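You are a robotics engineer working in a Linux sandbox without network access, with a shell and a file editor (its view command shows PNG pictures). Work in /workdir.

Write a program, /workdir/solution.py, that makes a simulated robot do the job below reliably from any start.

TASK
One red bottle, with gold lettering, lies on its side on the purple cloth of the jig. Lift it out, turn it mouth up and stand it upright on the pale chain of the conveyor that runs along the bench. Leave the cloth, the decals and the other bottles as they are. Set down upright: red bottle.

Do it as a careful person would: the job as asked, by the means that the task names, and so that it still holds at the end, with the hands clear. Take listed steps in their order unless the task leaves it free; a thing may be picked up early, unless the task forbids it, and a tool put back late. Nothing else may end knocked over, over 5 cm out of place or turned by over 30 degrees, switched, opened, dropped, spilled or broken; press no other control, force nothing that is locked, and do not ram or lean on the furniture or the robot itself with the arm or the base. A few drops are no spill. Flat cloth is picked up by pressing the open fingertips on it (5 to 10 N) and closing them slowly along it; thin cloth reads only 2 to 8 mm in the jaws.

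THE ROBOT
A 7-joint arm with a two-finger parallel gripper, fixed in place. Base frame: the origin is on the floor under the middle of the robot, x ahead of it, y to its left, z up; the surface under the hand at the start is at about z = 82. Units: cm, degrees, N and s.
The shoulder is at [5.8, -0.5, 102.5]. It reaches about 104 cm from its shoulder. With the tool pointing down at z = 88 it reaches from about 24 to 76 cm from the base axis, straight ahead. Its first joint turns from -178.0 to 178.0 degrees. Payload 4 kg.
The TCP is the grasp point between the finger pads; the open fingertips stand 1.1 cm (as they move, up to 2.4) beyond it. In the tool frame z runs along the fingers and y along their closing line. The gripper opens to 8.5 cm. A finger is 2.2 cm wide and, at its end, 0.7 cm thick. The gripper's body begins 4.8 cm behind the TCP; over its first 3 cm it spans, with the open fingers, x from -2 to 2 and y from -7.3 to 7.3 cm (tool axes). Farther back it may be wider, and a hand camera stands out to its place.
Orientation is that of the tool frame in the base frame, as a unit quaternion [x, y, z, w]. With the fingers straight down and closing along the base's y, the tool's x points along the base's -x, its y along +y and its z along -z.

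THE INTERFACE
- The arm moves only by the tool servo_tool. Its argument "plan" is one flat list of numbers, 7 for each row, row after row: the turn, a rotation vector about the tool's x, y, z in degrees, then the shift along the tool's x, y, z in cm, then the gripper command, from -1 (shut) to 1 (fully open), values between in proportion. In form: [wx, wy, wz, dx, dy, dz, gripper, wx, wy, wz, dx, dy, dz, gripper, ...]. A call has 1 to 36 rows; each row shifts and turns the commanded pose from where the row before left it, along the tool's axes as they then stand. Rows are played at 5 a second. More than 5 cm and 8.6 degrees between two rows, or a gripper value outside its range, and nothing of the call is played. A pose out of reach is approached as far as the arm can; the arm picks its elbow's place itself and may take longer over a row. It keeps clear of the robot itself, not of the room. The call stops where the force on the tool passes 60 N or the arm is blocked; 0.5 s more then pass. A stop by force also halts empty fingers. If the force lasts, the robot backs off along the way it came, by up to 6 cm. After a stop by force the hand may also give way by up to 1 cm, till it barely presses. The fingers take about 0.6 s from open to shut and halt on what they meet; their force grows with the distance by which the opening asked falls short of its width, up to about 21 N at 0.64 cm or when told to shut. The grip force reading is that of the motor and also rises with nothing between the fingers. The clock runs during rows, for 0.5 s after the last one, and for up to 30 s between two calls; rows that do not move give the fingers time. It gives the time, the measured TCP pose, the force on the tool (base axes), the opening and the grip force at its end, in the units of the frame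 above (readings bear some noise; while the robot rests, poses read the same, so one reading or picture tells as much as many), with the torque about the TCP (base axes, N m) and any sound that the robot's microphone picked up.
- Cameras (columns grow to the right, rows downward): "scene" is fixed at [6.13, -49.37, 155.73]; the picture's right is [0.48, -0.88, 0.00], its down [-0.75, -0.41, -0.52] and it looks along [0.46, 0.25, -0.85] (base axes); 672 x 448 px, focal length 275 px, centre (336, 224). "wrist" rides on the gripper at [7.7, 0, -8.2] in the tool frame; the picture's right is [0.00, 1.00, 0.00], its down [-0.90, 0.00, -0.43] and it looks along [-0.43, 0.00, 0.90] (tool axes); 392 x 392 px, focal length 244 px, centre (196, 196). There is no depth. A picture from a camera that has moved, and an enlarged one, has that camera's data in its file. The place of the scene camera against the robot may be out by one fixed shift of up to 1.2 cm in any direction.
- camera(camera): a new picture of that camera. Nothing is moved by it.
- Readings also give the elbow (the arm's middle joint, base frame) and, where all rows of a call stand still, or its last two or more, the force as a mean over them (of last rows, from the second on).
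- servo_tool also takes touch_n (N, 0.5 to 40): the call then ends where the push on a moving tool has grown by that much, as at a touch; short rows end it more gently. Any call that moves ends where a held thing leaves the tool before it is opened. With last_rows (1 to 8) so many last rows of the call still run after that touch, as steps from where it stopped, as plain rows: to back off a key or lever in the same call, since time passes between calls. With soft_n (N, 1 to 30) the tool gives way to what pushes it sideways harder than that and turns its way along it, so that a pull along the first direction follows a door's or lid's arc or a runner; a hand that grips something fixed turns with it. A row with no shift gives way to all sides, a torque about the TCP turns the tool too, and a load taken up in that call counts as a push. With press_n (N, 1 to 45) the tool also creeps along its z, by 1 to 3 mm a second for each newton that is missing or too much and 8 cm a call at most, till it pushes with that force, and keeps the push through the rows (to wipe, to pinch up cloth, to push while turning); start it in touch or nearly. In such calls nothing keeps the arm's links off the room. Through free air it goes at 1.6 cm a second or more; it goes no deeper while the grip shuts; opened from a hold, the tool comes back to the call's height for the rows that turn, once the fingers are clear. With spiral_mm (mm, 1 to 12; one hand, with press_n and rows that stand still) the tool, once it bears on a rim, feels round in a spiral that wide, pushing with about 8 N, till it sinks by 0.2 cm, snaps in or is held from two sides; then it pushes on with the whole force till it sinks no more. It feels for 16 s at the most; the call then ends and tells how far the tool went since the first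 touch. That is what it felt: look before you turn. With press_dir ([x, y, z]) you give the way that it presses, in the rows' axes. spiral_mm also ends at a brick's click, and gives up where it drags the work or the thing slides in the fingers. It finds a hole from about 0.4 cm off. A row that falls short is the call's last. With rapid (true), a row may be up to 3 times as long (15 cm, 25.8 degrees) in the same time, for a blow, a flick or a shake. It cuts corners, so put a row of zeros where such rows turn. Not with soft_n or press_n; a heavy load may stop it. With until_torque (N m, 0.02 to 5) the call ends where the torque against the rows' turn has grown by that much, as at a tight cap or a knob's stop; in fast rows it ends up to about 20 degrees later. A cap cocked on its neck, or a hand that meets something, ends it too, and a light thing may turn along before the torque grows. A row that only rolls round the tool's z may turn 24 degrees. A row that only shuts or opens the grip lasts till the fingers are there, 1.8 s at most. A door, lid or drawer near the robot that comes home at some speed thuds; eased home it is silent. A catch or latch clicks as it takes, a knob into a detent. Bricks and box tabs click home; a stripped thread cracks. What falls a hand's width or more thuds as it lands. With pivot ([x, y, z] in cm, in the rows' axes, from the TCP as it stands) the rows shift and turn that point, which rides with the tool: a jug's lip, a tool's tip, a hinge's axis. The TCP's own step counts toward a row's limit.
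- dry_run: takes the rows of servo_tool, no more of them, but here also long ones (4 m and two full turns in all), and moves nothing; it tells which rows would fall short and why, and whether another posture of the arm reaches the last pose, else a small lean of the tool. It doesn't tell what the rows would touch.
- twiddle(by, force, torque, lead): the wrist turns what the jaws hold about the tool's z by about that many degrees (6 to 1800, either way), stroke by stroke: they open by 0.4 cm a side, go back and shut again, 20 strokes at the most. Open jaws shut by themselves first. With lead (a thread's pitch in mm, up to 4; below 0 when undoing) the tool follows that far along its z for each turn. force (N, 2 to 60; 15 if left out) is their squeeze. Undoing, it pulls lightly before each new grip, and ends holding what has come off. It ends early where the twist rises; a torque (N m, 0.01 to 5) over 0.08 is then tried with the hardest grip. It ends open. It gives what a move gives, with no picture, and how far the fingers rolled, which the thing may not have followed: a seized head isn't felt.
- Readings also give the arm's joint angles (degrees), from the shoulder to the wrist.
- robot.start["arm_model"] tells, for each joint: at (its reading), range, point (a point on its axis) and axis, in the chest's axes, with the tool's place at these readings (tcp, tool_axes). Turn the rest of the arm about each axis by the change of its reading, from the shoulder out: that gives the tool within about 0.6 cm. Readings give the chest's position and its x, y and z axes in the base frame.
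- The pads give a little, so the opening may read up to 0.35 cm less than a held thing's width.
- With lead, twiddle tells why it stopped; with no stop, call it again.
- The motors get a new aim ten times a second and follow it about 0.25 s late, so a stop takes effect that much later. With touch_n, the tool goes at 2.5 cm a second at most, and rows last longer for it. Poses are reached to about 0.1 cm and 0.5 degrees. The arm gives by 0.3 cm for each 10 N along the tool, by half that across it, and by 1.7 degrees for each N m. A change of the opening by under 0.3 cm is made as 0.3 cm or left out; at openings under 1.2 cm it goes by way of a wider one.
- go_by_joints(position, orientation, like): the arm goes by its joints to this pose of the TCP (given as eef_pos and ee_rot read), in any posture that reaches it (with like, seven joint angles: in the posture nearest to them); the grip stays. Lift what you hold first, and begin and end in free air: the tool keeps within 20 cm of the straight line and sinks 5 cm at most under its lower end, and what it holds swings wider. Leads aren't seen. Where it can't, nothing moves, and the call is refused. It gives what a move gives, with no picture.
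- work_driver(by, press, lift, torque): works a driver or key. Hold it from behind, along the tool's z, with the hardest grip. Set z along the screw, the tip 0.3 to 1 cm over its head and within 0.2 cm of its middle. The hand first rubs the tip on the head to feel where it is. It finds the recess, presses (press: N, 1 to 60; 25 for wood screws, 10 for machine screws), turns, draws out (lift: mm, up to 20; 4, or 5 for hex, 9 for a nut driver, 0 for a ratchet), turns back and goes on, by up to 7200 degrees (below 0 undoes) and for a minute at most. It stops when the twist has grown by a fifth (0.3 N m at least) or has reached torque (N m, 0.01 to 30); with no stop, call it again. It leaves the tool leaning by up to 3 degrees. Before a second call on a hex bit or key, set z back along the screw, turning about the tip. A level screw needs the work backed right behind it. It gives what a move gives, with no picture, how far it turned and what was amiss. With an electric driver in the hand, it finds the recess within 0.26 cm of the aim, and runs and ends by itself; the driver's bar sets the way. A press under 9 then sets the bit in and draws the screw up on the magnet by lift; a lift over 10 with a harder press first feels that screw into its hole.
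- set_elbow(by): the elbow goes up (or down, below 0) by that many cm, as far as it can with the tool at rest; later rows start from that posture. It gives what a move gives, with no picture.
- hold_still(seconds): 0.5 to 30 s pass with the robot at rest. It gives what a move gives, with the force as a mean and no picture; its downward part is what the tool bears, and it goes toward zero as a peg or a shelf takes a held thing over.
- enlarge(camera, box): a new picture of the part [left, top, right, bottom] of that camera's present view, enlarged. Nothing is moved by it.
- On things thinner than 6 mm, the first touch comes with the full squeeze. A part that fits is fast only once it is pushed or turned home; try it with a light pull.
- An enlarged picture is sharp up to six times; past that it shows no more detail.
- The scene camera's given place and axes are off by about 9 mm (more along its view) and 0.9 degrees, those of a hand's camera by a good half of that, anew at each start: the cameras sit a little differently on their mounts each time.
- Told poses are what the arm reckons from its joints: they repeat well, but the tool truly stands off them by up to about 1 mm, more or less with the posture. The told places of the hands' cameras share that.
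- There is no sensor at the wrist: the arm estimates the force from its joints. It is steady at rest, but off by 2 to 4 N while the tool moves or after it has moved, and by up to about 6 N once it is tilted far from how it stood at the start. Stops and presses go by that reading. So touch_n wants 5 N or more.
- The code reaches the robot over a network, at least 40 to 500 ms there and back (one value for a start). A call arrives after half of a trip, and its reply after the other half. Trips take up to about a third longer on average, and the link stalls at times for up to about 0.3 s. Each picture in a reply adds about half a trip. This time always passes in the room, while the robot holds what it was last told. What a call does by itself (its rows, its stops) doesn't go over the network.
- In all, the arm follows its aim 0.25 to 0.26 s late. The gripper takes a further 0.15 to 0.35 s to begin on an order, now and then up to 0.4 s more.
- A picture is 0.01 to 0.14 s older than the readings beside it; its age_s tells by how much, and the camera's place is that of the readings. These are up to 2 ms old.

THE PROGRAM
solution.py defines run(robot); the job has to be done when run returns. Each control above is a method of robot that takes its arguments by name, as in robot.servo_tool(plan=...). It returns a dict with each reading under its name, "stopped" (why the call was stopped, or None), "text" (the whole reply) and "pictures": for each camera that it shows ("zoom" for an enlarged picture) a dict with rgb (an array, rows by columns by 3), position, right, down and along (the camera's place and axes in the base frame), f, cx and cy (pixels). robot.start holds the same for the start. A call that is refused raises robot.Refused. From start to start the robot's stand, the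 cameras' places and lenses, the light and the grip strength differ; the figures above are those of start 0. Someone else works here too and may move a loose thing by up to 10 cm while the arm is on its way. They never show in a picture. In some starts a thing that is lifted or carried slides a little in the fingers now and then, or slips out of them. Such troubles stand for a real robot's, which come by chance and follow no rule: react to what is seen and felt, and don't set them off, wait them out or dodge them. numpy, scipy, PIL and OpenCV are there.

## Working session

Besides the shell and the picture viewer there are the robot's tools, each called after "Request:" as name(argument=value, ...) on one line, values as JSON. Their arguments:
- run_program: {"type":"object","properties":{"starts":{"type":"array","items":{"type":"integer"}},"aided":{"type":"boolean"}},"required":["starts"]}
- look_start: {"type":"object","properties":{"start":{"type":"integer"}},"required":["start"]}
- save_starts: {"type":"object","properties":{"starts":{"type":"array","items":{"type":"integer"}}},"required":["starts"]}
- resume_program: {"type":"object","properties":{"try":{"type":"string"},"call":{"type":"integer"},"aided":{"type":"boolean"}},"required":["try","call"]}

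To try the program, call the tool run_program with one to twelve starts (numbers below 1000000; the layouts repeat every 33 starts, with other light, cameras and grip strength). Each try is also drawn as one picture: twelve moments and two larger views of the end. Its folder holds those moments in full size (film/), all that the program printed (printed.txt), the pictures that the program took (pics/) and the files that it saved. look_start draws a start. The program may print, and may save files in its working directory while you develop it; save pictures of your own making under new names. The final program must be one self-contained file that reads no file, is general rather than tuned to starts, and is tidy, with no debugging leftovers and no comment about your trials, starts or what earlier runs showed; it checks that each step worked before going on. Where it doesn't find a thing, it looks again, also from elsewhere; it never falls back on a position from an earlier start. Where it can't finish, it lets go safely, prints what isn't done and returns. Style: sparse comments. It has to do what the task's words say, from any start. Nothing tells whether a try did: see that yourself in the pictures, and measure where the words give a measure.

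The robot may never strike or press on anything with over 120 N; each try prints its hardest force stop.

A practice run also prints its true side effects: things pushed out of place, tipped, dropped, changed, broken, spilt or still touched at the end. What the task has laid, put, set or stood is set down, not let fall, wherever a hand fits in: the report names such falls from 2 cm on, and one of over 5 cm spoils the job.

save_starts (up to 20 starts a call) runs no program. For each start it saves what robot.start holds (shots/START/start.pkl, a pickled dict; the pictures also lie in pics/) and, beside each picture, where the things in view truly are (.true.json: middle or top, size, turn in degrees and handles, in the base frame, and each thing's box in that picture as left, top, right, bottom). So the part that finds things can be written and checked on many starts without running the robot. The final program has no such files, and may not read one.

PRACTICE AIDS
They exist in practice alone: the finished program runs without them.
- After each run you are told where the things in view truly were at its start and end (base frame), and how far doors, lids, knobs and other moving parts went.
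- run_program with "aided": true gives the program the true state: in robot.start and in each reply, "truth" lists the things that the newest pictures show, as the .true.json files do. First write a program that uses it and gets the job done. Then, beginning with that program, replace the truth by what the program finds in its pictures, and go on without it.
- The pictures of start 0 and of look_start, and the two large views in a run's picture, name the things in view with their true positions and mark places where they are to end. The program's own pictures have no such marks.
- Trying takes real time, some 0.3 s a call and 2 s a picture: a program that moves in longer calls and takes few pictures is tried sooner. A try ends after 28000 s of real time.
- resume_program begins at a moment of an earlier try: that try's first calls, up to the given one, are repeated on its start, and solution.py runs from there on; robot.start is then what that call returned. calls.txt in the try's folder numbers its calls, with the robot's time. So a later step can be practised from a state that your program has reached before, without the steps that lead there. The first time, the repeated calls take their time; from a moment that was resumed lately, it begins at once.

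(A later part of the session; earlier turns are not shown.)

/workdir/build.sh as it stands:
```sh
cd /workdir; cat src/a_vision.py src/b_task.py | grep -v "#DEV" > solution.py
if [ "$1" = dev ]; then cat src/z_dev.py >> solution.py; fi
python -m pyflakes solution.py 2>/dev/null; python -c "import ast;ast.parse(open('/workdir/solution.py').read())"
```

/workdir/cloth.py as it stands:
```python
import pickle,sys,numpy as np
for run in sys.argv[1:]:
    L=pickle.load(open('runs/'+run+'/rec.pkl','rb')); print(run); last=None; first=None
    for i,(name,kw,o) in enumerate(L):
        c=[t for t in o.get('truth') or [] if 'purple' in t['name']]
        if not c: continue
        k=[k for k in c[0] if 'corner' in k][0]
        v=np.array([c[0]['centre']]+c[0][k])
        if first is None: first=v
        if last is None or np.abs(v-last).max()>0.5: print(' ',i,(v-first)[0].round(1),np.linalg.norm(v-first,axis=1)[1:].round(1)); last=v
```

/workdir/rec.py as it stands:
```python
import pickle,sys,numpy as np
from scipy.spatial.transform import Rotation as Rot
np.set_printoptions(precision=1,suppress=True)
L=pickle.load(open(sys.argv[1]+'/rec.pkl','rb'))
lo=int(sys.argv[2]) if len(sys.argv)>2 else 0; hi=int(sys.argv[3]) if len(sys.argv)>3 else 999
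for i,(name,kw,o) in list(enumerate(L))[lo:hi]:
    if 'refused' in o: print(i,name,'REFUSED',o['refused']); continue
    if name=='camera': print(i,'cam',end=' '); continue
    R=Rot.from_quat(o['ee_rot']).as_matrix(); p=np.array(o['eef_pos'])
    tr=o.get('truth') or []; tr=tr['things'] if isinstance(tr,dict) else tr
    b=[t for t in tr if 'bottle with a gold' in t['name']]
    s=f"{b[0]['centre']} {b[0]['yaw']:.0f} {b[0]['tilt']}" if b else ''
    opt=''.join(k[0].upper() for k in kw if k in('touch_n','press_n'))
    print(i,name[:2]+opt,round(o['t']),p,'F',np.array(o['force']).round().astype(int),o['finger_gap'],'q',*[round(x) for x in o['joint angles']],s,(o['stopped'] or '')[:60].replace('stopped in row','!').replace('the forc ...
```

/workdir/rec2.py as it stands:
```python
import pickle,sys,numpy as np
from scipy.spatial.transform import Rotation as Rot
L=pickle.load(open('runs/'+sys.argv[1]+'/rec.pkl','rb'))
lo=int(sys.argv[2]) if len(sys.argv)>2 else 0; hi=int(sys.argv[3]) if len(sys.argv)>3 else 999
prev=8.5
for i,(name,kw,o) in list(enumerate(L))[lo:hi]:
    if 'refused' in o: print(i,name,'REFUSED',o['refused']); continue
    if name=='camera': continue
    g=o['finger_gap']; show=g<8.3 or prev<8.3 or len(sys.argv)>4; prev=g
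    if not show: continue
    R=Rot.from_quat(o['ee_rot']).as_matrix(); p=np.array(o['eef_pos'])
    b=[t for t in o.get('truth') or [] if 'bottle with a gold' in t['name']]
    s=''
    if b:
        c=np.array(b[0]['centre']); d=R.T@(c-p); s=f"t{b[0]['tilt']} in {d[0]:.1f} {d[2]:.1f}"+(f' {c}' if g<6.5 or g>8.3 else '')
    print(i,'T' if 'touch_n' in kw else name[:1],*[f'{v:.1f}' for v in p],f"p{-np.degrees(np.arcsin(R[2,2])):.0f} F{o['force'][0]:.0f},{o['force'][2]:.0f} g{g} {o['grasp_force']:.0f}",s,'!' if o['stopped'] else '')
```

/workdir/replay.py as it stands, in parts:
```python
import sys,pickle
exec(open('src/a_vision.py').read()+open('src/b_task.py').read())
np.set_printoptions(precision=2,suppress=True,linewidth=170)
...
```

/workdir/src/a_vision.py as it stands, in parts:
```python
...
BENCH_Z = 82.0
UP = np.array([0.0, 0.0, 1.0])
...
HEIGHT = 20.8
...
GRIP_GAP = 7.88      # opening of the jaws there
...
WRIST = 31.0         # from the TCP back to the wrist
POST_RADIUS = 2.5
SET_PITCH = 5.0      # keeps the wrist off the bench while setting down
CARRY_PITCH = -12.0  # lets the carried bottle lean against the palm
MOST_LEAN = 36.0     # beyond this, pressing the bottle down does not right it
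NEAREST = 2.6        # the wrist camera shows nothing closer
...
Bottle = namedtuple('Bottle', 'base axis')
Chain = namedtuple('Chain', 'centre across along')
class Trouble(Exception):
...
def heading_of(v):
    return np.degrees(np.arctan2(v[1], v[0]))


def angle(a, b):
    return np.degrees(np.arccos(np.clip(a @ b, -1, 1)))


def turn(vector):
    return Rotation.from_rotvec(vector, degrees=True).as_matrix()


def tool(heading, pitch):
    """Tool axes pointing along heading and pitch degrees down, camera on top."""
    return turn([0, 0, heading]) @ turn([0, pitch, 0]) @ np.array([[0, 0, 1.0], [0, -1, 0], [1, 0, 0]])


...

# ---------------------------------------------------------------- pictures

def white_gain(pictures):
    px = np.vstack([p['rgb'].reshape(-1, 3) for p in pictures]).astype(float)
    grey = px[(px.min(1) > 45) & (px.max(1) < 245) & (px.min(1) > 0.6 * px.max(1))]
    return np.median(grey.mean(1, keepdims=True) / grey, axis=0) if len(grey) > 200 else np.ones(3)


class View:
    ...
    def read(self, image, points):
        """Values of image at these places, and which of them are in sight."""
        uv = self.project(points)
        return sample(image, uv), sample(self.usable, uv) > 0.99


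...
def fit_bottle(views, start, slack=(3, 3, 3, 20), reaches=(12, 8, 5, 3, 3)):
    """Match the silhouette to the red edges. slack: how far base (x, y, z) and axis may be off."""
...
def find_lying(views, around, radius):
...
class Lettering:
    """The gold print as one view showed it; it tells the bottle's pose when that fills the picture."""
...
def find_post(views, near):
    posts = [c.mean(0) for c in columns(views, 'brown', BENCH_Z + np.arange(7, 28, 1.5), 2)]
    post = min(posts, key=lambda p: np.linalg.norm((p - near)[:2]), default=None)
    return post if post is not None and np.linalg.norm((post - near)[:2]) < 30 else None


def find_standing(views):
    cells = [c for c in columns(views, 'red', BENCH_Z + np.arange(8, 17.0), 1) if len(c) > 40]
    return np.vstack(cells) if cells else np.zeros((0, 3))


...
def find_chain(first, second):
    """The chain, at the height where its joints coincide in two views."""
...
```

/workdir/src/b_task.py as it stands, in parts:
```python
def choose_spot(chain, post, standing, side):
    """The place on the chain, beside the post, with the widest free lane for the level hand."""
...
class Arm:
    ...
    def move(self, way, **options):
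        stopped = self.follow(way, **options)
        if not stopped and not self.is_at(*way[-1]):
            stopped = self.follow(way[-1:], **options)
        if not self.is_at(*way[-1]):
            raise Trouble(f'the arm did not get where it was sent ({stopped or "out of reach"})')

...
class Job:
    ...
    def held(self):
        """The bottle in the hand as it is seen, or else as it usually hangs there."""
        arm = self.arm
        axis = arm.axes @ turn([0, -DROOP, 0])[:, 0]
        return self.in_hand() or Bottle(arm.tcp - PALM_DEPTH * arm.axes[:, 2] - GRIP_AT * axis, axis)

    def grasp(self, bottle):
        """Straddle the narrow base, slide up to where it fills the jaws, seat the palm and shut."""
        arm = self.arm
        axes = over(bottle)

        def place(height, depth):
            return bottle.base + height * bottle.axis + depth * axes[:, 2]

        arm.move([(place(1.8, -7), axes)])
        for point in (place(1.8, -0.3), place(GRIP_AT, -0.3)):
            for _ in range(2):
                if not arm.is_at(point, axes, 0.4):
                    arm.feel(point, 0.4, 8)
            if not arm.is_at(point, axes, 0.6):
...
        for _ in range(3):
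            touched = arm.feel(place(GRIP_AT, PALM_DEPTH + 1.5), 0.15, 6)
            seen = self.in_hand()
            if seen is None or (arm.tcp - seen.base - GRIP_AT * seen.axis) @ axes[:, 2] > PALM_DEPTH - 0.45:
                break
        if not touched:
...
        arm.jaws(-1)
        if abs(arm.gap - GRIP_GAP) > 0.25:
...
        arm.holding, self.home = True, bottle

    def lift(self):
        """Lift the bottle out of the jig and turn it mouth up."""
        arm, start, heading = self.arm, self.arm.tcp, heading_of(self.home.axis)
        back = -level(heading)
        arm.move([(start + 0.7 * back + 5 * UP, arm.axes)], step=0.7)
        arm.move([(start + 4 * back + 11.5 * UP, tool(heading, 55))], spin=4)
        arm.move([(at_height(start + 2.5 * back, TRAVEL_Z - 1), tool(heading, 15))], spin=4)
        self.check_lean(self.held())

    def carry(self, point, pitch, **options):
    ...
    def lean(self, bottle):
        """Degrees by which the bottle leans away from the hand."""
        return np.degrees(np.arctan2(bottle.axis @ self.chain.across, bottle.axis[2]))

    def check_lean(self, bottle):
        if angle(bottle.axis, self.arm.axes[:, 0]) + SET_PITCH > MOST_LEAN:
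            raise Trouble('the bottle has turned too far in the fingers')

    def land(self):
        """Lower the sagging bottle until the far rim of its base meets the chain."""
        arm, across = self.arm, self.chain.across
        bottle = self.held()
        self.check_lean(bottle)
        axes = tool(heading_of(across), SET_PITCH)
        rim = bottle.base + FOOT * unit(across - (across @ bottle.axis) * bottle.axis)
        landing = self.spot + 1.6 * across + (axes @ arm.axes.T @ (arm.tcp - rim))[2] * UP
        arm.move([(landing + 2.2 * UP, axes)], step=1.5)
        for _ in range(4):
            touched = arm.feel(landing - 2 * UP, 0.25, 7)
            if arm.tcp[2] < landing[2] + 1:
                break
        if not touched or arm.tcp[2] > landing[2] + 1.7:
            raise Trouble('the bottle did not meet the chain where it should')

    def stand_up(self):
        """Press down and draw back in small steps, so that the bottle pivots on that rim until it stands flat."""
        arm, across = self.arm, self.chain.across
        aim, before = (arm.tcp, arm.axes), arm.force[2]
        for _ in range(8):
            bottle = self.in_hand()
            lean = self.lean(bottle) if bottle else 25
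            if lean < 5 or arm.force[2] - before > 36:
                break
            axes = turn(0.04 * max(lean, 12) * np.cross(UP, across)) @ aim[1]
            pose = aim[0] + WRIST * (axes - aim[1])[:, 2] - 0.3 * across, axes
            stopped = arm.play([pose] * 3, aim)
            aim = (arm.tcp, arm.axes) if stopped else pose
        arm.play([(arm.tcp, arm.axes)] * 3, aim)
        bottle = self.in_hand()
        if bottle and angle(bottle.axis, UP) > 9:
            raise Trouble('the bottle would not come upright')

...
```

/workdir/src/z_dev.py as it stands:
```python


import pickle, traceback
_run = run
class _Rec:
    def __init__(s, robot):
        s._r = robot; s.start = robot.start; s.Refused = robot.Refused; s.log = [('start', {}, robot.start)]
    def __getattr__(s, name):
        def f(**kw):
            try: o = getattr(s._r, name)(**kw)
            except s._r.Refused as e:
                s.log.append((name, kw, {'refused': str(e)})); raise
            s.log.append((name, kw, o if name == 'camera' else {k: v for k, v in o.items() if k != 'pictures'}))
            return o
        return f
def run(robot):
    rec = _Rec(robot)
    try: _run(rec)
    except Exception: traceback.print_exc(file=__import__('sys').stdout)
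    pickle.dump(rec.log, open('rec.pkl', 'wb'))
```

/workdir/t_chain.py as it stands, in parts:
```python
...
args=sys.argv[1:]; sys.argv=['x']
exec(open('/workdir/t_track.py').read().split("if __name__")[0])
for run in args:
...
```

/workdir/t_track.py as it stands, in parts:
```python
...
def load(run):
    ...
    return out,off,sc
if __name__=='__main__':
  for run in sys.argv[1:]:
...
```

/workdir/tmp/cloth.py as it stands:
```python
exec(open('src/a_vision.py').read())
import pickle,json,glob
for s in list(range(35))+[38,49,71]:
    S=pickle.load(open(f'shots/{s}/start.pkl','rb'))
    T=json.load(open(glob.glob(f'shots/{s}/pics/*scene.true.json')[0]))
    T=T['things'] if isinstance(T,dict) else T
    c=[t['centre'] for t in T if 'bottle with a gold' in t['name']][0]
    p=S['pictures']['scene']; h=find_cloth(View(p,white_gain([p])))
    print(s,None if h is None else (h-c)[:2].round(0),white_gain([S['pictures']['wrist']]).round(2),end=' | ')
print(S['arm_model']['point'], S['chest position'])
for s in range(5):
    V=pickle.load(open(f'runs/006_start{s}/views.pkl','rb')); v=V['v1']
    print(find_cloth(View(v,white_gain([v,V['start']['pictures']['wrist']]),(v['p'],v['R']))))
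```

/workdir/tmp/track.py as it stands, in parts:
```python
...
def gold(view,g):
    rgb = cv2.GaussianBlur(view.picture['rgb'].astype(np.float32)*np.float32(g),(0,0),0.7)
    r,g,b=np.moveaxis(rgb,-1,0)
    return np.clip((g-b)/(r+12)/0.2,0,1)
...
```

```bash
cd /workdir && for s in 6 13 5; do python rec2.py 016_start$s; echo; done; python rec.py runs/016_start6 33 41 | cut -c1-90
```

```text
29 s 24.6 -50.6 87.6 p89 F1,2 g7.92 38 t89 in 6.1 -0.7 
30 s 23.9 -50.5 92.5 p89 F-0,-5 g7.92 39 t96 in 6.2 -0.2 
31 s 20.6 -50.6 99.2 p55 F0,-7 g7.92 38 t62 in 6.1 -0.1 
32 s 22.0 -50.6 109.2 p15 F-0,-2 g7.89 37 t26 in 6.4 0.4 
34 s 26.5 -33.5 116.2 p-12 F2,-5 g7.83 35 t6 in 6.5 -0.2 
35 s 78.7 -34.0 116.1 p-12 F0,-6 g7.83 36 t7 in 6.6 -0.3 
36 s 78.7 -33.9 116.2 p-12 F2,-5 g7.83 35 t7 in 6.6 -0.3 
37 s 80.2 -33.6 94.3 p0 F-0,-5 g7.83 35 t5 in 6.6 -0.2 
39 s 80.2 -33.6 91.7 p5 F0,-4 g7.83 35 t10 in 6.7 -0.3 
40 T 80.2 -33.6 89.7 p6 F0,-1 g7.83 36 t11 in 6.6 -0.2 !
42 s 79.8 -33.6 89.6 p5 F-0,-2 g7.83 35 t10 in 6.6 -0.3 
44 s 79.5 -33.5 89.1 p6 F0,-2 g7.83 35 t0 in 6.6 -1.3 
46 s 79.6 -33.6 89.2 p5 F1,-3 g7.83 35 t1 in 6.6 -1.3 
48 s 79.5 -33.5 89.0 p5 F2,1 g8.53 0 t0 in 6.8 -1.1 [ 78.9 -33.6  95.8] 

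29 s 19.6 -55.7 87.7 p90 F2,-2 g7.91 38 t89 in 6.1 -0.8 
30 s 18.9 -55.7 92.6 p90 F2,-8 g7.91 37 t96 in 6.2 -0.2 
31 s 15.5 -55.6 99.1 p55 F-2,-9 g7.91 38 t61 in 6.1 -0.3 
32 s 17.1 -55.7 109.4 p15 F3,-11 g7.91 38 t21 in 6.1 -0.3 
34 s 21.7 -38.0 116.3 p-12 F6,-10 g7.84 36 t8 in 6.5 -0.5 
35 s 73.6 -38.1 116.1 p-11 F3,-7 g7.73 31 t13 in 6.6 -1.1 
36 s 73.5 -38.1 116.0 p-12 F3,-9 g7.73 32 t13 in 6.6 -1.1 
37 s 75.1 -38.0 94.5 p0 F1,-12 g7.73 32 t2 in 6.7 -1.1 
39 s 75.0 -38.0 91.4 p5 F3,-11 g7.73 32 t3 in 6.7 -1.1 
40 T 75.1 -38.1 89.2 p5 F3,-5 g7.73 31 t3 in 6.6 -1.1 !
42 s 75.1 -38.1 89.2 p5 F3,-7 g7.73 31 t3 in 6.6 -1.1 
44 s 75.0 -38.1 89.2 p5 F3,-6 g8.5 0 t0 in 6.5 -1.3 [ 74.3 -38.2  95.8] 

29 s 19.5 -55.7 87.6 p89 F-0,2 g7.91 42 t89 in 6.2 -0.8 
30 s 18.9 -55.6 92.6 p90 F-1,-5 g7.91 41 t96 in 6.2 -0.3 
31 s 15.5 -55.6 99.0 p54 F-2,-6 g7.91 41 t61 in 6.2 -0.2 
32 s 17.1 -55.7 109.3 p15 F-5,-5 g7.91 42 t21 in 6.2 -0.2 
34 s 21.5 -37.9 116.3 p-12 F-7,-6 g7.88 40 t6 in 6.4 -0.3 
35 s 73.2 -37.4 116.1 p-12 F-8,-6 g7.88 40 t6 in 6.4 -0.3 
36 s 73.2 -37.4 116.3 p-12 F-7,-5 g7.88 40 t6 in 6.3 -0.3 
37 s 74.7 -37.5 94.5 p-0 F-6,-4 g7.88 40 t6 in 6.4 -0.3 
39 s 74.6 -37.6 92.2 p5 F-6,-5 g7.88 40 t11 in 6.4 -0.3 
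40 T 74.8 -37.4 89.7 p5 F-6,-1 g7.88 39 t8 in 6.4 -0.5 !
42 s 74.4 -37.4 89.7 p5 F-5,1 g7.88 40 t9 in 6.4 -0.5 
44 s 74.1 -37.4 89.5 p6 F-5,0 g7.88 40 t4 in 6.4 -1.1 
46 s 74.1 -37.4 89.5 p6 F-5,-3 g7.88 40 t4 in 6.4 -1.1 
48 s 74.1 -37.4 89.6 p6 F-5,2 g8.5 0 t0 in 6.1 -1.2 [ 73.6 -37.4  95.8] 

33 cam 34 se 80 [ 26.5 -33.5 116.2] F [ 2  0 -5] 7.83 q -127 35 -28 123 -77 92 153 [25.0, 
35 se 85 [ 78.7 -34.  116.1] F [ 0 -2 -6] 7.83 q -56 52 -31 84 -130 52 164 [77.0, -33.9, 1
36 se 87 [ 78.7 -33.9 116.2] F [ 2 -1 -5] 7.83 q -48 49 -16 84 -133 58 157 [77.0, -33.9, 1
37 se 90 [ 80.2 -33.6  94.3] F [ 0 -2 -5] 7.83 q -44 65 -12 83 -134 59 165 [80.0, -33.6, 1
38 cam 39 se 94 [ 80.2 -33.6  91.7] F [ 0  0 -4] 7.83 q -44 65 -10 83 -132 55 163 [80.5, -
40 seT 97 [ 80.2 -33.6  89.7] F [ 0  0 -1] 7.83 q -43 67 -9 82 -132 55 163 [80.7, -33.6, 9
```

```bash
cd /workdir && cat > mkexp.py <<'E'
# usage: mkexp.py RUN hover_view_index 'statements'
import sys,base64,pickle,os
args=sys.argv[1:]; sys.argv=['x']
exec(open('/workdir/t_track.py').read().split("if __name__")[0])
exec(open('src/b_task.py').read())
V,off,sc=load(args[0]); k=[v.i for v in V].index(int(args[1]))
b=find_lying([V[k-1]],V[k].hand[0]+7*V[k].hand[1][:,0],16); b=fit_bottle([V[k-1],V[k]],b,slack=(3,3,3,5)); L=Lettering(V[k],b)
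chain=find_chain(V[2],V[3]); post=find_post(V[:2],b.base+HEIGHT*b.axis); spot=choose_spot(chain,post,find_standing(V[:4]),1)
R=pickle.load(open(f'runs/{args[0]}/rec.pkl','rb'))
gain=white_gain([V[0].picture,R[0][2]['pictures']['wrist']])
st=dict(home=[x.tolist() for x in b],chain=[x.tolist() for x in chain],spot=spot.tolist(),off=off.tolist(),gain=gain.tolist(),pts=L.points.round(3).tolist(),gold=L.gold.astype(float).round(2).tolist())
os.system('cat src/a_vision.py src/b_task.py | grep -v "#DEV" > solution.py')
open('solution.py','a').write(f'''
ST={st!r}
def run(robot):
    robot.start.setdefault('arm_model',{{'point':[[5.8,-0.5,0]]}})
    job=Job(robot); A=np.array
    job.home=Bottle(*map(A,ST['home'])); job.chain=Chain(*map(A,ST['chain'])); job.spot=A(ST['spot']); job.offset=A(ST['off']); job.gain=A(ST['gain'])
    job.lettering=Lettering.__new__(Lettering); job.lettering.points=A(ST['pts']); job.lettering.gold=A(ST['gold'])
    job.arm.grip=-1; job.arm.holding=True; arm=job.arm
    {args[2]}
'''+open('src/z_dev.py').read())
E
python mkexp.py 015_start13 56 'job.land(); job.stand_up(); job.release()' 2>&1 | tail -3; python - <<'E'
import sys; sys.argv=['x']
exec(open('/workdir/t_track.py').read().split("if __name__")[0])
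print([v.i for v in load('015_start13')[0]])
E
```

```text
[6, 9, 12, 15, 21, 23, 28, 39, 42, 45, 48, 54, 56, 61, 70, 72, 75, 77, 79, 81, 83, 85, 87, 89, 104, 107, 110, 113, 119, 121, 126, 135, 137, 140, 142, 144, 146, 149, 151]
```

Request:
resume_program(try="015_start13", call=69, aided=true)

```text
start 13: the program ran to its end; ended at 180 s after 17 calls; force stops 0; side effects: work bottle is still touched; picture: runs/017_start13/film.png
truly, at the start (base frame, cm): red bottle with a gold name middle [25.7, -55.7, 88.5], turned -91.0 degrees; conveyor chain middle [73.5, -21.5, 84.4], turned -90.0 degrees; banded red bottle middle [20.3, -24.9, 92.4], turned 88.0 degrees; banded red bottle middle [27.5, -18.3, 92.4], turned 82.0 degrees; red bottle with a crooked band middle [40.8, -21.9, 92.4], turned -150.0 degrees; square gold decal middle [39.1, -32.4, 82.9], its own corners [[38.1, -30.4, 83.3], [37.1, -33.4, 82.7], [40.2, -34.3, 82.6], [41.1, -31.3, 83.1]], 100% lying open; square gold decal middle [38.5, -34.3, 82.7], its own corners [[37.7, -32.2, 82.9], [36.4, -35.1, 82.6], [39.4, -36.4, 82.5], [40.7, -33.5, 82.8]], 100% lying open; square gold decal middle [42.3, -34.0, 82.7], its own corners [[40.6, -32.5, 82.9], [40.8, -35.7, 82.6], [44.0, -35.5, 82.6], [43.8, -32.3, 82.9]], 100% lying open; clear film sheet middle [46.4, -32.7, 83.0], its own corners [[37.2, -26.0, 84.2], [37.2, -39.7, 82.5], [55.0, -38.6, 82.5], [56.2, -26.4, 84.1]], 100% lying open; clear film sheet middle [47.2, -35.8, 82.8], its own corners [[38.6, -29.0, 83.6], [37.1, -43.3, 82.5], [56.2, -42.8, 82.5], [56.8, -28.3, 83.7]], 100% lying open; laser switch middle [33.5, -51.9, 130.3], turned to 25.0 degrees (shut -25.0, open 25.0); square gold decal middle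 [49.0, -34.8, 82.6], its own corners [[47.8, -32.9, 82.8], [47.1, -36.0, 82.6], [50.2, -36.7, 82.5], [50.9, -33.6, 82.7]], 100% lying open; gold name decal middle [43.0, -47.9, 82.5], its own corners [[37.9, -46.8, 82.4], [38.4, -50.3, 82.5], [48.1, -49.0, 82.5], [47.6, -45.4, 82.5]], 100% lying open; gold name decal middle [48.4, -40.9, 82.5], its own corners [[52.8, -43.6, 82.5], [53.5, -40.1, 82.5], [43.9, -38.1, 82.5], [43.2, -41.6, 82.5]], 100% lying open; steel decal tray middle [47.6, -42.9, 82.9], turned -90.0 degrees; banded red bottle middle [45.0, -10.5, 92.4], turned -80.0 degrees
truly, at the end (base frame, cm): red bottle with a gold name middle [78.3, -38.3, 93.9], turned -96.0 degrees; conveyor chain middle [73.5, -21.5, 84.4], turned -90.0 degrees; gold name decal middle [48.4, -40.9, 82.5], its own corners [[52.8, -43.6, 82.5], [53.5, -40.1, 82.5], [43.9, -38.1, 82.5], [43.2, -41.6, 82.5]], 100% lying open; steel decal tray middle [47.6, -42.9, 82.9], turned -90.0 degrees; clear film sheet middle [47.2, -35.8, 82.8], its own corners [[38.6, -29.0, 83.6], [37.1, -43.3, 82.5], [56.2, -42.8, 82.5], [56.8, -28.3, 83.7]], 100% lying open; tray liner middle [47.5, -45.4, 82.5], its own corners [[38.8, -36.0, 82.5], [38.8, -54.2, 82.5], [56.0, -55.3, 82.4], [56.4, -36.1, 82.4]], 100% lying open; tray liner middle [46.9, -45.6, 82.4], its own corners [[38.0, -36.0, 82.4], [38.0, -54.6, 82.4], [55.5, -55.6, 82.4], [55.9, -36.0, 82.4]], 100% lying open; tray liner middle [46.9, -45.8, 82.4], its own corners [[37.0, -36.0, 82.4], [37.0, -55.0, 82.4], [56.5, -56.0, 82.4], [56.9, -36.0, 82.4]], 100% lying open; clear film sheet middle [46.4, -32.7, 83.0], its own corners [[37.2, -26.0, 84.2], [37.2, -39.7, 82.5], [55.0, -38.6, 82.5], [56.2, -26.4, 84.1]], 100% lying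 open; gold name decal middle [50.4, -55.9, 82.5], its own corners [[45.2, -55.5, 82.5], [46.3, -58.9, 82.9], [55.6, -56.3, 82.4], [54.7, -52.8, 82.6]], 100% lying open; square gold decal middle [42.3, -34.0, 82.7], its own corners [[40.6, -32.5, 82.9], [40.8, -35.7, 82.6], [44.0, -35.5, 82.6], [43.8, -32.3, 82.9]], 100% lying open; gold name decal middle [47.4, -55.9, 82.6], its own corners [[52.2, -58.0, 82.8], [52.4, -54.4, 82.6], [42.6, -53.8, 82.5], [42.4, -57.4, 82.7]], 100% lying open; gold name decal middle [43.0, -47.9, 82.5], its own corners [[37.9, -46.8, 82.4], [38.4, -50.3, 82.5], [48.1, -49.0, 82.5], [47.6, -45.4, 82.5]], 100% lying open; banded red bottle middle [55.5, -12.0, 92.4], turned -110.0 degrees; square gold decal middle [39.1, -32.4, 82.9], its own corners [[38.1, -30.4, 83.3], [37.1, -33.4, 82.7], [40.2, -34.3, 82.6], [41.1, -31.3, 83.1]], 100% lying open; square gold decal middle [38.5, -34.3, 82.7], its own corners [[37.7, -32.2, 82.9], [36.4, -35.1, 82.6], [39.4, -36.4, 82.5], [40.7, -33.5, 82.8]], 100% lying open
truly, parts that move: laser switch turns from -25 (shut) to 25 (open) degrees: 25 at the start, 25 to 25 on the way, 25 at the end
Traceback (most recent call last):
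  File "solution.py", line 826, in run
    try: _run(rec)
         ~~~~^^^^^
  File "solution.py", line 808, in run
    job.land(); job.stand_up(); job.release()
                ~~~~~~~~~~~~^^
  File "solution.py", line 723, in stand_up
    stopped = arm.play([pose] * 3, aim)
  File "solution.py", line 486, in play
    return self.note(self.robot.servo_tool(plan=[float(v) for v in plan], **options))
           ~~~~~~~~~^^^^^^^^^^^^^^^^^^^^^^^^^^^^^^^^^^^^^^^^^^^^^^^^^^^^^^^^^^^^^^^^^
  File "solution.py", line 471, in note
    raise Trouble('the bottle slipped out of the fingers')
<run_path>.Trouble: the bottle slipped out of the fingers
```

```bash
cd /workdir && python rec2.py 017_start13; wc -l solution.py; python - <<'E'
import pickle
L=pickle.load(open('/workdir/runs/017_start13/rec.pkl','rb'))
for i,(n,k,o) in enumerate(L):
    if n!='camera': print(i,o['t'],o['stopped'] if i else '')
E
```

```text
0 s 73.6 -38.1 97.5 p5 F4,-10 g7.77 35 t31 in 6.3 2.5 
2 s 75.1 -38.1 92.3 p5 F1,-11 g7.77 35 t31 in 6.3 2.5 
3 T 75.1 -38.1 89.8 p5 F2,-7 g7.77 35 t31 in 6.3 2.4 !
5 s 74.8 -38.1 89.8 p5 F3,0 g7.77 35 t31 in 6.2 2.4 
7 s 74.6 -38.1 89.8 p6 F3,6 g7.77 34 t32 in 6.3 2.5 
9 s 74.3 -38.1 89.8 p7 F5,12 g7.77 34 t33 in 6.4 2.5 
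11 s 74.0 -38.2 89.8 p8 F4,16 g7.77 35 t34 in 6.3 2.4 
13 s 73.7 -38.2 89.8 p8 F4,24 g7.77 35 t34 in 6.3 2.4 
15 s 72.9 -38.2 87.5 p11 F-1,11 g7.28 35 t53 in 7.5 4.3 
17 s 72.4 -38.2 86.9 p12 F0,14 g7.07 36 t54 in 8.1 4.3 
828 solution.py
0 150.3 
2 153.7 None
3 157.3 stopped in row 14: the force on the tool changed by as much as was asked; the commanded pose now lies on the row's line, as far along as the tool got
5 160.3 None
7 163.5 None
9 166.6 None
11 169.6 None
13 172.6 None
15 176.0 None
17 179.6 None
```

```bash
cd /workdir && python - <<'E'
s=open('src/a_vision.py').read()
s=s.replace("MOST_LEAN = 36.0 ","MOST_LEAN = 24.0 ")
open('src/a_vision.py','w').write(s)
s=open('src/b_task.py').read()
s=s.replace('''            lean = self.lean(bottle) if bottle else 25
            if lean < 5 or arm.force[2] - before > 36:
                break
            axes = turn(0.04 * max(lean, 12) * np.cross(UP, across)) @ aim[1]
''','''            lean = self.lean(bottle) if bottle else 18
            if not 5 < lean < MOST_LEAN + 3 or arm.force[2] - before > 18:
                break
            axes = turn(0.04 * max(lean, 14) * np.cross(UP, across)) @ aim[1]
''')
open('src/b_task.py','w').write(s)
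E
python mkexp.py 015_start6 88 'job.let_go()' 2>&1 | tail -3
```

```text
(no output)
```

Request:
resume_program(try="015_start6", call=97, aided=true)

```text
start 6: the program ran to its end; ended at 236 s after 9 calls; force stops 0; side effects: none; picture: runs/018_start6/film.png
truly, at the start (base frame, cm): red bottle with a gold name middle [30.7, -50.7, 88.5], turned -91.0 degrees; conveyor chain middle [78.5, -16.5, 84.4], turned -90.0 degrees; banded red bottle middle [50.0, -5.5, 92.4], turned -80.0 degrees; banded red bottle middle [60.5, -7.0, 92.4], turned -110.0 degrees; red bottle with a crooked band middle [45.8, -16.9, 92.4], turned -150.0 degrees; emergency stop middle [66.1, 11.2, 90.9], slid to 0.0 (shut 0.0, open 0.9); banded red bottle middle [32.5, -13.3, 92.4], turned 82.0 degrees; gold name decal middle [52.6, 7.8, 82.0], its own corners [[47.6, 9.3, 82.0], [47.8, 5.7, 82.0], [57.6, 6.2, 82.0], [57.4, 9.8, 82.0]], 100% lying open; red stop key middle [66.1, 16.6, 89.3], slid to -0.0 (shut 0.0, open 0.6); film with spare decals middle [52.8, 16.5, 82.0], its own corners [[46.1, 28.5, 82.0], [46.1, 4.5, 82.0], [59.6, 4.5, 82.0], [59.6, 28.5, 82.0]], 100% lying open; gold band decal middle [48.3, 19.5, 82.0], its own corners [[46.7, 26.9, 82.0], [47.3, 11.9, 82.0], [49.9, 12.0, 82.0], [49.3, 27.0, 82.0]], 100% lying open; gold band decal middle [52.6, 19.5, 82.0], its own corners [[51.3, 27.0, 82.0], [51.3, 12.0, 82.0], [53.9, 12.0, 82.0], [53.9, 27.0, 82.0]], 100% lying open; green start key middle [66.1, 20.4, 89.3], slid to -0.0 (shut 0.0, open 0.6); flaked band decal middle [56.9, 19.5, 82.0], its own corners [[55.9, 27.0, 82.0], [55.3, 12.0, 82.0], [57.9, 11.9, 82.0], [58.5, 26.9, 82.0]], 100% lying open; banded red bottle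 middle [25.3, -19.9, 92.4], turned 88.0 degrees; conveyor main switch middle [66.1, 29.3, 89.0], turned to 90.0 degrees (shut 0.0, open 90.0)
truly, at the end (base frame, cm): red bottle with a gold name middle [28.0, -50.7, 88.8], turned -91.0 degrees; conveyor chain middle [78.5, -16.5, 84.4], turned -90.0 degrees; purple cloth middle [24.5, -51.3, 84.2], its own corners [[17.0, -43.5, 81.7], [15.5, -57.9, 82.2], [31.5, -59.9, 82.6], [33.6, -44.3, 82.9]], 85% lying open; yellow backing board middle [25.5, -71.6, 82.3], turned -90.0 degrees; banded red bottle middle [25.3, -19.9, 92.4], turned 88.0 degrees; gold name decal middle [46.1, -50.9, 82.5], its own corners [[41.4, -48.5, 82.5], [41.0, -52.0, 82.9], [50.6, -53.3, 82.6], [51.2, -49.8, 82.5]], 100% lying open; gold name decal middle [48.0, -42.9, 82.5], its own corners [[42.9, -41.8, 82.4], [43.4, -45.3, 82.5], [53.1, -44.0, 82.5], [52.6, -40.4, 82.5]], 100% lying open; square gold decal middle [43.5, -29.3, 82.7], its own corners [[42.7, -27.2, 82.9], [41.4, -30.1, 82.6], [44.4, -31.4, 82.5], [45.7, -28.5, 82.8]], 100% lying open; spare release sheet middle [41.7, -72.8, 82.2], its own corners [[15.2, -60.5, 82.3], [19.0, -88.7, 82.3], [66.9, -90.9, 82.0], [68.9, -53.6, 82.0]], 100% lying open; used release sheet middle [41.5, -73.4, 82.2], its own corners [[14.3, -59.1, 82.2], [19.6, -89.9, 82.3], [66.9, -92.1, 82.0], [69.0, -54.9, 82.0]], 100% lying open; red backing board middle [21.2, -85.1, 82.1], turned -90.0 degrees; square gold decal middle [44.1, -27.4, 82.9], its own corners [[43.1, -25.4, 83.3], [42.1, -28.4, 82.7], [45.2, -29.3, 82.6], [46.1, -26.3, 83.1]], 100% lying open; gold name decal middle [52.4, -50.9, 82.6], its own corners [[57.2, -53.0, 82.8], [57.4, -49.4, 82.6], [47.6, -48.8, 82.5], [47.4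, -52.4, 82.7]], 100% lying open; tray liner middle [51.9, -40.8, 82.4], its own corners [[42.0, -31.0, 82.4], [42.0, -50.0, 82.4], [61.5, -51.0, 82.4], [61.9, -31.0, 82.4]], 100% lying open; tray liner middle [51.9, -40.6, 82.4], its own corners [[43.0, -31.0, 82.4], [43.0, -49.6, 82.4], [60.5, -50.6, 82.4], [60.9, -31.0, 82.4]], 100% lying open; square gold decal middle [47.3, -29.0, 82.7], its own corners [[45.6, -27.5, 82.9], [45.8, -30.7, 82.6], [49.0, -30.5, 82.6], [48.8, -27.3, 82.9]], 100% lying open
truly, parts that move: emergency stop slides from 0 (shut) to 9 (open) mm: 0 at the start, 0 to 0 on the way, 0 at the end; red stop key slides from 0 (shut) to 6 (open) mm: -0 at the start, -0 to -0 on the way, -0 at the end; green start key slides from 0 (shut) to 6 (open) mm: -0 at the start, -0 to -0 on the way, -0 at the end; conveyor main switch turns from 0 (shut) to 90 (open) degrees: 90 at the start, 90 to 90 on the way, 90 at the end; laser switch turns from -25 (shut) to 25 (open) degrees: 25 at the start, 25 to 25 on the way, 25 at the end
```

```bash
cd /workdir && python rec2.py 018_start6 0 99 all; python cloth.py 018_start6
```

```text
0 s 19.8 -50.5 109.3 p15 F1,-4 g8.09 39 t54 in 3.8 3.8 
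2 s 18.6 -50.3 101.6 p21 F0,-4 g8.03 36 t64 in 3.7 4.3 
4 s 21.9 -50.6 94.3 p46 F1,-5 g8.03 35 t90 in 3.7 4.3 
6 s 22.5 -50.5 91.2 p46 F1,-4 g8.03 36 t90 in 3.7 4.3 
7 T 22.4 -50.6 89.3 p45 F1,-1 g8.03 36 t89 in 3.7 4.3 !
8 s 22.4 -50.5 89.3 p47 F1,1 g8.53 0 t89 in 3.8 4.2 [ 28.  -50.7  88.8] 
9 s 16.1 -50.5 95.8 p47 F1,1 g8.53 0 t89 in 3.9 13.2 [ 28.  -50.7  88.8] 
018_start6
  0 [0. 0. 0.] [0. 0. 0. 0.]
  7 [0.1 0.  0. ] [0.8 0.4 0.1 0.2]
```

```bash
cd /workdir && python - <<'E'
s=open('src/a_vision.py').read()
s=s.replace("SET_PITCH = 5.0      # keeps the wrist off the bench while setting down\n","WRIST_LOW = BENCH_Z + 10.4   # clears low things on the bench\nSET_PITCH = 5.0      # usual pitch of the hand with the wrist there\n")
open('src/a_vision.py','w').write(s)
s=open('src/b_task.py').read()
s=s.replace('''    def check_lean(self, bottle):
        if angle(bottle.axis, self.arm.axes[:, 0]) + SET_PITCH > MOST_LEAN:
            raise Trouble('the bottle has turned too far in the fingers')

''','')
s=s.replace('''    def grasp(self, bottle):''','''    def check_hold(self):
        bottle = self.held()
        if angle(bottle.axis, self.arm.axes[:, 0]) + SET_PITCH > MOST_LEAN or self.arm.gap < GRIP_GAP - 0.33:
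            raise Trouble('the bottle has slid too far in the fingers')
        return bottle

    def grasp(self, bottle):''')
s=s.replace("        self.check_lean(self.held())\n","        self.check_hold()\n")
s=s.replace('''        bottle = self.held()
        self.check_lean(bottle)
''','''        bottle = self.check_hold()
''')
s=s.replace('''        arm.move([(landing + 2.2 * UP, axes)], step=1.5)
''','''        axes = tool(heading_of(across), np.degrees((WRIST_LOW - landing[2]) / WRIST))
        arm.move([(landing + 2.2 * UP, axes)], step=1.5)
''')
open('src/b_task.py','w').write(s)
E
sh build.sh; sed -n '/^class Job/,$p' solution.py | sed -n '/def in_hand/,$p'; head -50 solution.py
```

```text
    def in_hand(self):
        return self.lettering.find(self.look())

    def held(self):
        """The bottle in the hand as it is seen, or else as it usually hangs there."""
        arm = self.arm
        axis = arm.axes @ turn([0, -DROOP, 0])[:, 0]
        return self.in_hand() or Bottle(arm.tcp - PALM_DEPTH * arm.axes[:, 2] - GRIP_AT * axis, axis)

    def check_hold(self):
        bottle = self.held()
        if angle(bottle.axis, self.arm.axes[:, 0]) + SET_PITCH > MOST_LEAN or self.arm.gap < GRIP_GAP - 0.33:
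            raise Trouble('the bottle has slid too far in the fingers')
        return bottle

    def grasp(self, bottle):
        """Straddle the narrow base, slide up to where it fills the jaws, seat the palm and shut."""
        arm = self.arm
        axes = over(bottle)

        def place(height, depth):
            return bottle.base + height * bottle.axis + depth * axes[:, 2]

        arm.move([(place(1.8, -7), axes)])
        for point in (place(1.8, -0.3), place(GRIP_AT, -0.3)):
            for _ in range(2):
                if not arm.is_at(point, axes, 0.4):
                    arm.feel(point, 0.4, 8)
            if not arm.is_at(point, axes, 0.6):
                raise Trouble('the fingers met something beside the bottle')
        for _ in range(3):
            touched = arm.feel(place(GRIP_AT, PALM_DEPTH + 1.5), 0.15, 6)
            seen = self.in_hand()
            if seen is None or (arm.tcp - seen.base - GRIP_AT * seen.axis) @ axes[:, 2] > PALM_DEPTH - 0.45:
                break
        if not touched:
            raise Trouble('the palm did not meet the bottle')
        arm.jaws(-1)
        if abs(arm.gap - GRIP_GAP) > 0.25:
            raise Trouble('the grip is not at the right height on the bottle')
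        arm.holding, self.home = True, bottle

    def lift(self):
        """Lift the bottle out of the jig and turn it mouth up."""
        arm, start, heading = self.arm, self.arm.tcp, heading_of(self.home.axis)
        back = -level(heading)
        arm.move([(start + 0.7 * back + 5 * UP, arm.axes)], step=0.7)
        arm.move([(start + 4 * back + 11.5 * UP, tool(heading, 55))], spin=4)
        arm.move([(at_height(start + 2.5 * back, TRAVEL_Z - 1), tool(heading, 15))], spin=4)
        self.check_hold()

    def carry(self, point, pitch, **options):
        self.trail.append((self.arm.tcp, self.arm.axes))
        self.arm.move([(point, tool(heading_of(self.chain.across), pitch))], **options)

    def bring(self):
        """Carry the bottle along the free lane until it hangs over the chain."""
        arm, across = self.arm, self.chain.across
        entry = self.spot + ((arm.tcp - self.spot) @ across + 4.5) * across
        self.carry(at_height(entry, TRAVEL_Z + 6), CARRY_PITCH, spin=4)
        self.carry(at_height(self.spot, TRAVEL_Z + 6), CARRY_PITCH)
        arm.note(self.robot.set_elbow(by=20))
        self.carry(self.spot + 1.6 * across + 9 * UP, 0, step=2)

    def lean(self, bottle):
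        """Degrees by which the bottle leans away from the hand."""
        return np.degrees(np.arctan2(bottle.axis @ self.chain.across, bottle.axis[2]))

    def land(self):
        """Lower the sagging bottle until the far rim of its base meets the chain."""
        arm, across = self.arm, self.chain.across
        bottle = self.check_hold()
        axes = tool(heading_of(across), SET_PITCH)
        rim = bottle.base + FOOT * unit(across - (across @ bottle.axis) * bottle.axis)
        landing = self.spot + 1.6 * across + (axes @ arm.axes.T @ (arm.tcp - rim))[2] * UP
        axes = tool(heading_of(across), np.degrees((WRIST_LOW - landing[2]) / WRIST))
        arm.move([(landing + 2.2 * UP, axes)], step=1.5)
        for _ in range(4):
            touched = arm.feel(landing - 2 * UP, 0.25, 7)
            if arm.tcp[2] < landing[2] + 1:
                break
        if not touched or arm.tcp[2] > landing[2] + 1.7:
            raise Trouble('the bottle did not meet the chain where it should')

    def stand_up(self):
        """Press down and draw back in small steps, so that the bottle pivots on that rim until it stands flat."""
        arm, across = self.arm, self.chain.across
        aim, before = (arm.tcp, arm.axes), arm.force[2]
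        for _ in range(8):
            bottle = self.in_hand()
            lean = self.lean(bottle) if bottle else 18
            if not 5 < lean < MOST_LEAN + 3 or arm.force[2] - before > 18:
                break
            axes = turn(0.04 * max(lean, 14) * np.cross(UP, across)) @ aim[1]
            pose = aim[0] + WRIST * (axes - aim[1])[:, 2] - 0.3 * across, axes
            stopped = arm.play([pose] * 3, aim)
            aim = (arm.tcp, arm.axes) if stopped else pose
        arm.play([(arm.tcp, arm.axes)] * 3, aim)
        bottle = self.in_hand()
        if bottle and angle(bottle.axis, UP) > 9:
            raise Trouble('the bottle would not come upright')

    def release(self):
        """Open, back away and check that the bottle stands on the chain."""
        arm, across = self.arm, self.chain.across
        bottle = Bottle(at_height(arm.tcp - 0.5 * across, self.spot[2]), UP)
        arm.jaws(1)
        self.trail = []
        arm.move([(arm.tcp - 8 * arm.axes[:, 2], arm.axes)], step=0.7)
        views = [self.look()]
        arm.move([(at_height(arm.tcp - 9 * across, TRAVEL_Z), tool(heading_of(across), 15))])
        views.append(self.look())
        bottle = fit_bottle(views, bottle, slack=(2, 2, 1, 5))
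        off = bottle.base - self.spot
        if support(views, bottle) < 0.45 or angle(bottle.axis, UP) > 8 or abs(off[2]) > 2 or abs(off @ across) > 2.8:
            raise Trouble('the bottle is not seen standing on the chain')

    def lay_back(self):
        """Lay the bottle down where it lay, however it has turned in the fingers."""
        arm, home = self.arm, self.home
        heading = heading_of(home.axis)
        while self.trail:
            arm.follow([self.trail.pop()], spin=4)
        for raised, back, up in ((30, 3.5, 10), (0, 0.8, 5), (0, 0.4, 2)):
            bottle = self.held()
            axes = tool(heading, min(89 - raised - angle(bottle.axis, arm.axes[:, 0]), 90))
            point = home.base - back * home.axis + up * UP + axes @ arm.axes.T @ (arm.tcp - bottle.base)
            arm.follow([(point, axes)], step=1.5, spin=4)
        for _ in range(4):
            if arm.tcp[2] > point[2] - up + 0.5:
                arm.feel(point - (up + 0.7) * UP, 0.25, 8)

    def let_go(self):
        """Lay a held bottle back, open the hand and return to the jig."""
        arm = self.arm
        if arm.holding:
            with suppress(Trouble):
                self.lay_back()
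        arm.jaws(1)
        arm.follow([(arm.tcp - 9 * arm.axes[:, 2], arm.axes)], step=1)
        while self.trail:
            arm.follow([self.trail.pop()])

    def do(self):
        for _ in range(6):
            bottle = self.survey()
            try:
                self.grasp(self.locate(bottle))
                self.lift()
                self.bring()
                self.land()
                self.stand_up()
            except (Trouble, self.robot.Refused) as trouble:
                print(f'Starting over: {trouble}.')
                self.let_go()
                point, heading, pitch = self.lookout(bottle)
                self.arm.move([(point, tool(heading, pitch))])
            else:
                return self.release()
        raise Trouble('every attempt to bring it there failed')


def run(robot):
    job = Job(robot)
    try:
        job.do()
        print('Done: the red bottle stands upright on the chain.')
    except (Trouble, robot.Refused) as trouble:
        print(f'Not done: the red bottle is not standing on the chain, because {trouble}.')
        if job.arm.holding:
            with suppress(Trouble, robot.Refused):
                job.let_go()
"""Lift the lying red bottle out of the jig and stand it on the conveyor's chain.

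The bottle is wider than the jaws except near its base, so it is taken there,
from above and with the palm against its side, and set down with a level hand.
"""
from collections import namedtuple
from contextlib import suppress

import cv2
import numpy as np
from scipy import ndimage as ndi
from scipy.optimize import least_squares
from scipy.spatial.transform import Rotation

BENCH_Z = 82.0
UP = np.array([0.0, 0.0, 1.0])
# (height, radius) of the bottle's red body
PROFILE = np.array([(-0.07, 3.2), (0.1, 3.42), (0.5, 3.54), (1.4, 3.63), (4.4, 3.90), (8.4, 4.26), (12.4, 4.59),
                    (13.6, 4.66), (15.2, 4.70), (16.4, 4.52), (17.3, 4.0), (17.9, 3.1), (18.3, 1.85)])
HEIGHT = 20.8
FOOT = 3.35          # radius of the rim that it stands on
TRAVEL_Z = BENCH_Z + HEIGHT + 7.5
GRIP_AT = 4.2        # TCP above the bottle's base
PALM_DEPTH = 0.9     # the axis lies this far behind the TCP when the palm touches
GRIP_GAP = 7.88      # opening of the jaws there
DROOP = 7.0          # the held bottle sags by about this angle
WRIST = 31.0         # from the TCP back to the wrist
POST_RADIUS = 2.5
WRIST_LOW = BENCH_Z + 10.4   # clears low things on the bench
SET_PITCH = 5.0      # usual pitch of the hand with the wrist there
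CARRY_PITCH = -12.0  # lets the carried bottle lean against the palm
MOST_LEAN = 24.0     # beyond this, pressing the bottle down does not right it
NEAREST = 2.6        # the wrist camera shows nothing closer
FINGER_ZONE = np.array([(0, 392), (0, 275), (70, 225), (125, 225), (130, 290), (105, 355), (287, 355),
                        (262, 290), (267, 225), (322, 225), (392, 275), (392, 392)])

Bottle = namedtuple('Bottle', 'base axis')
Chain = namedtuple('Chain', 'centre across along')


class Trouble(Exception):
    pass


def unit(v):
    return v / np.linalg.norm(v, axis=-1, keepdims=True)


def level(heading):
    return np.array([np.cos(np.radians(heading)), np.sin(np.radians(heading)), 0.0])
```

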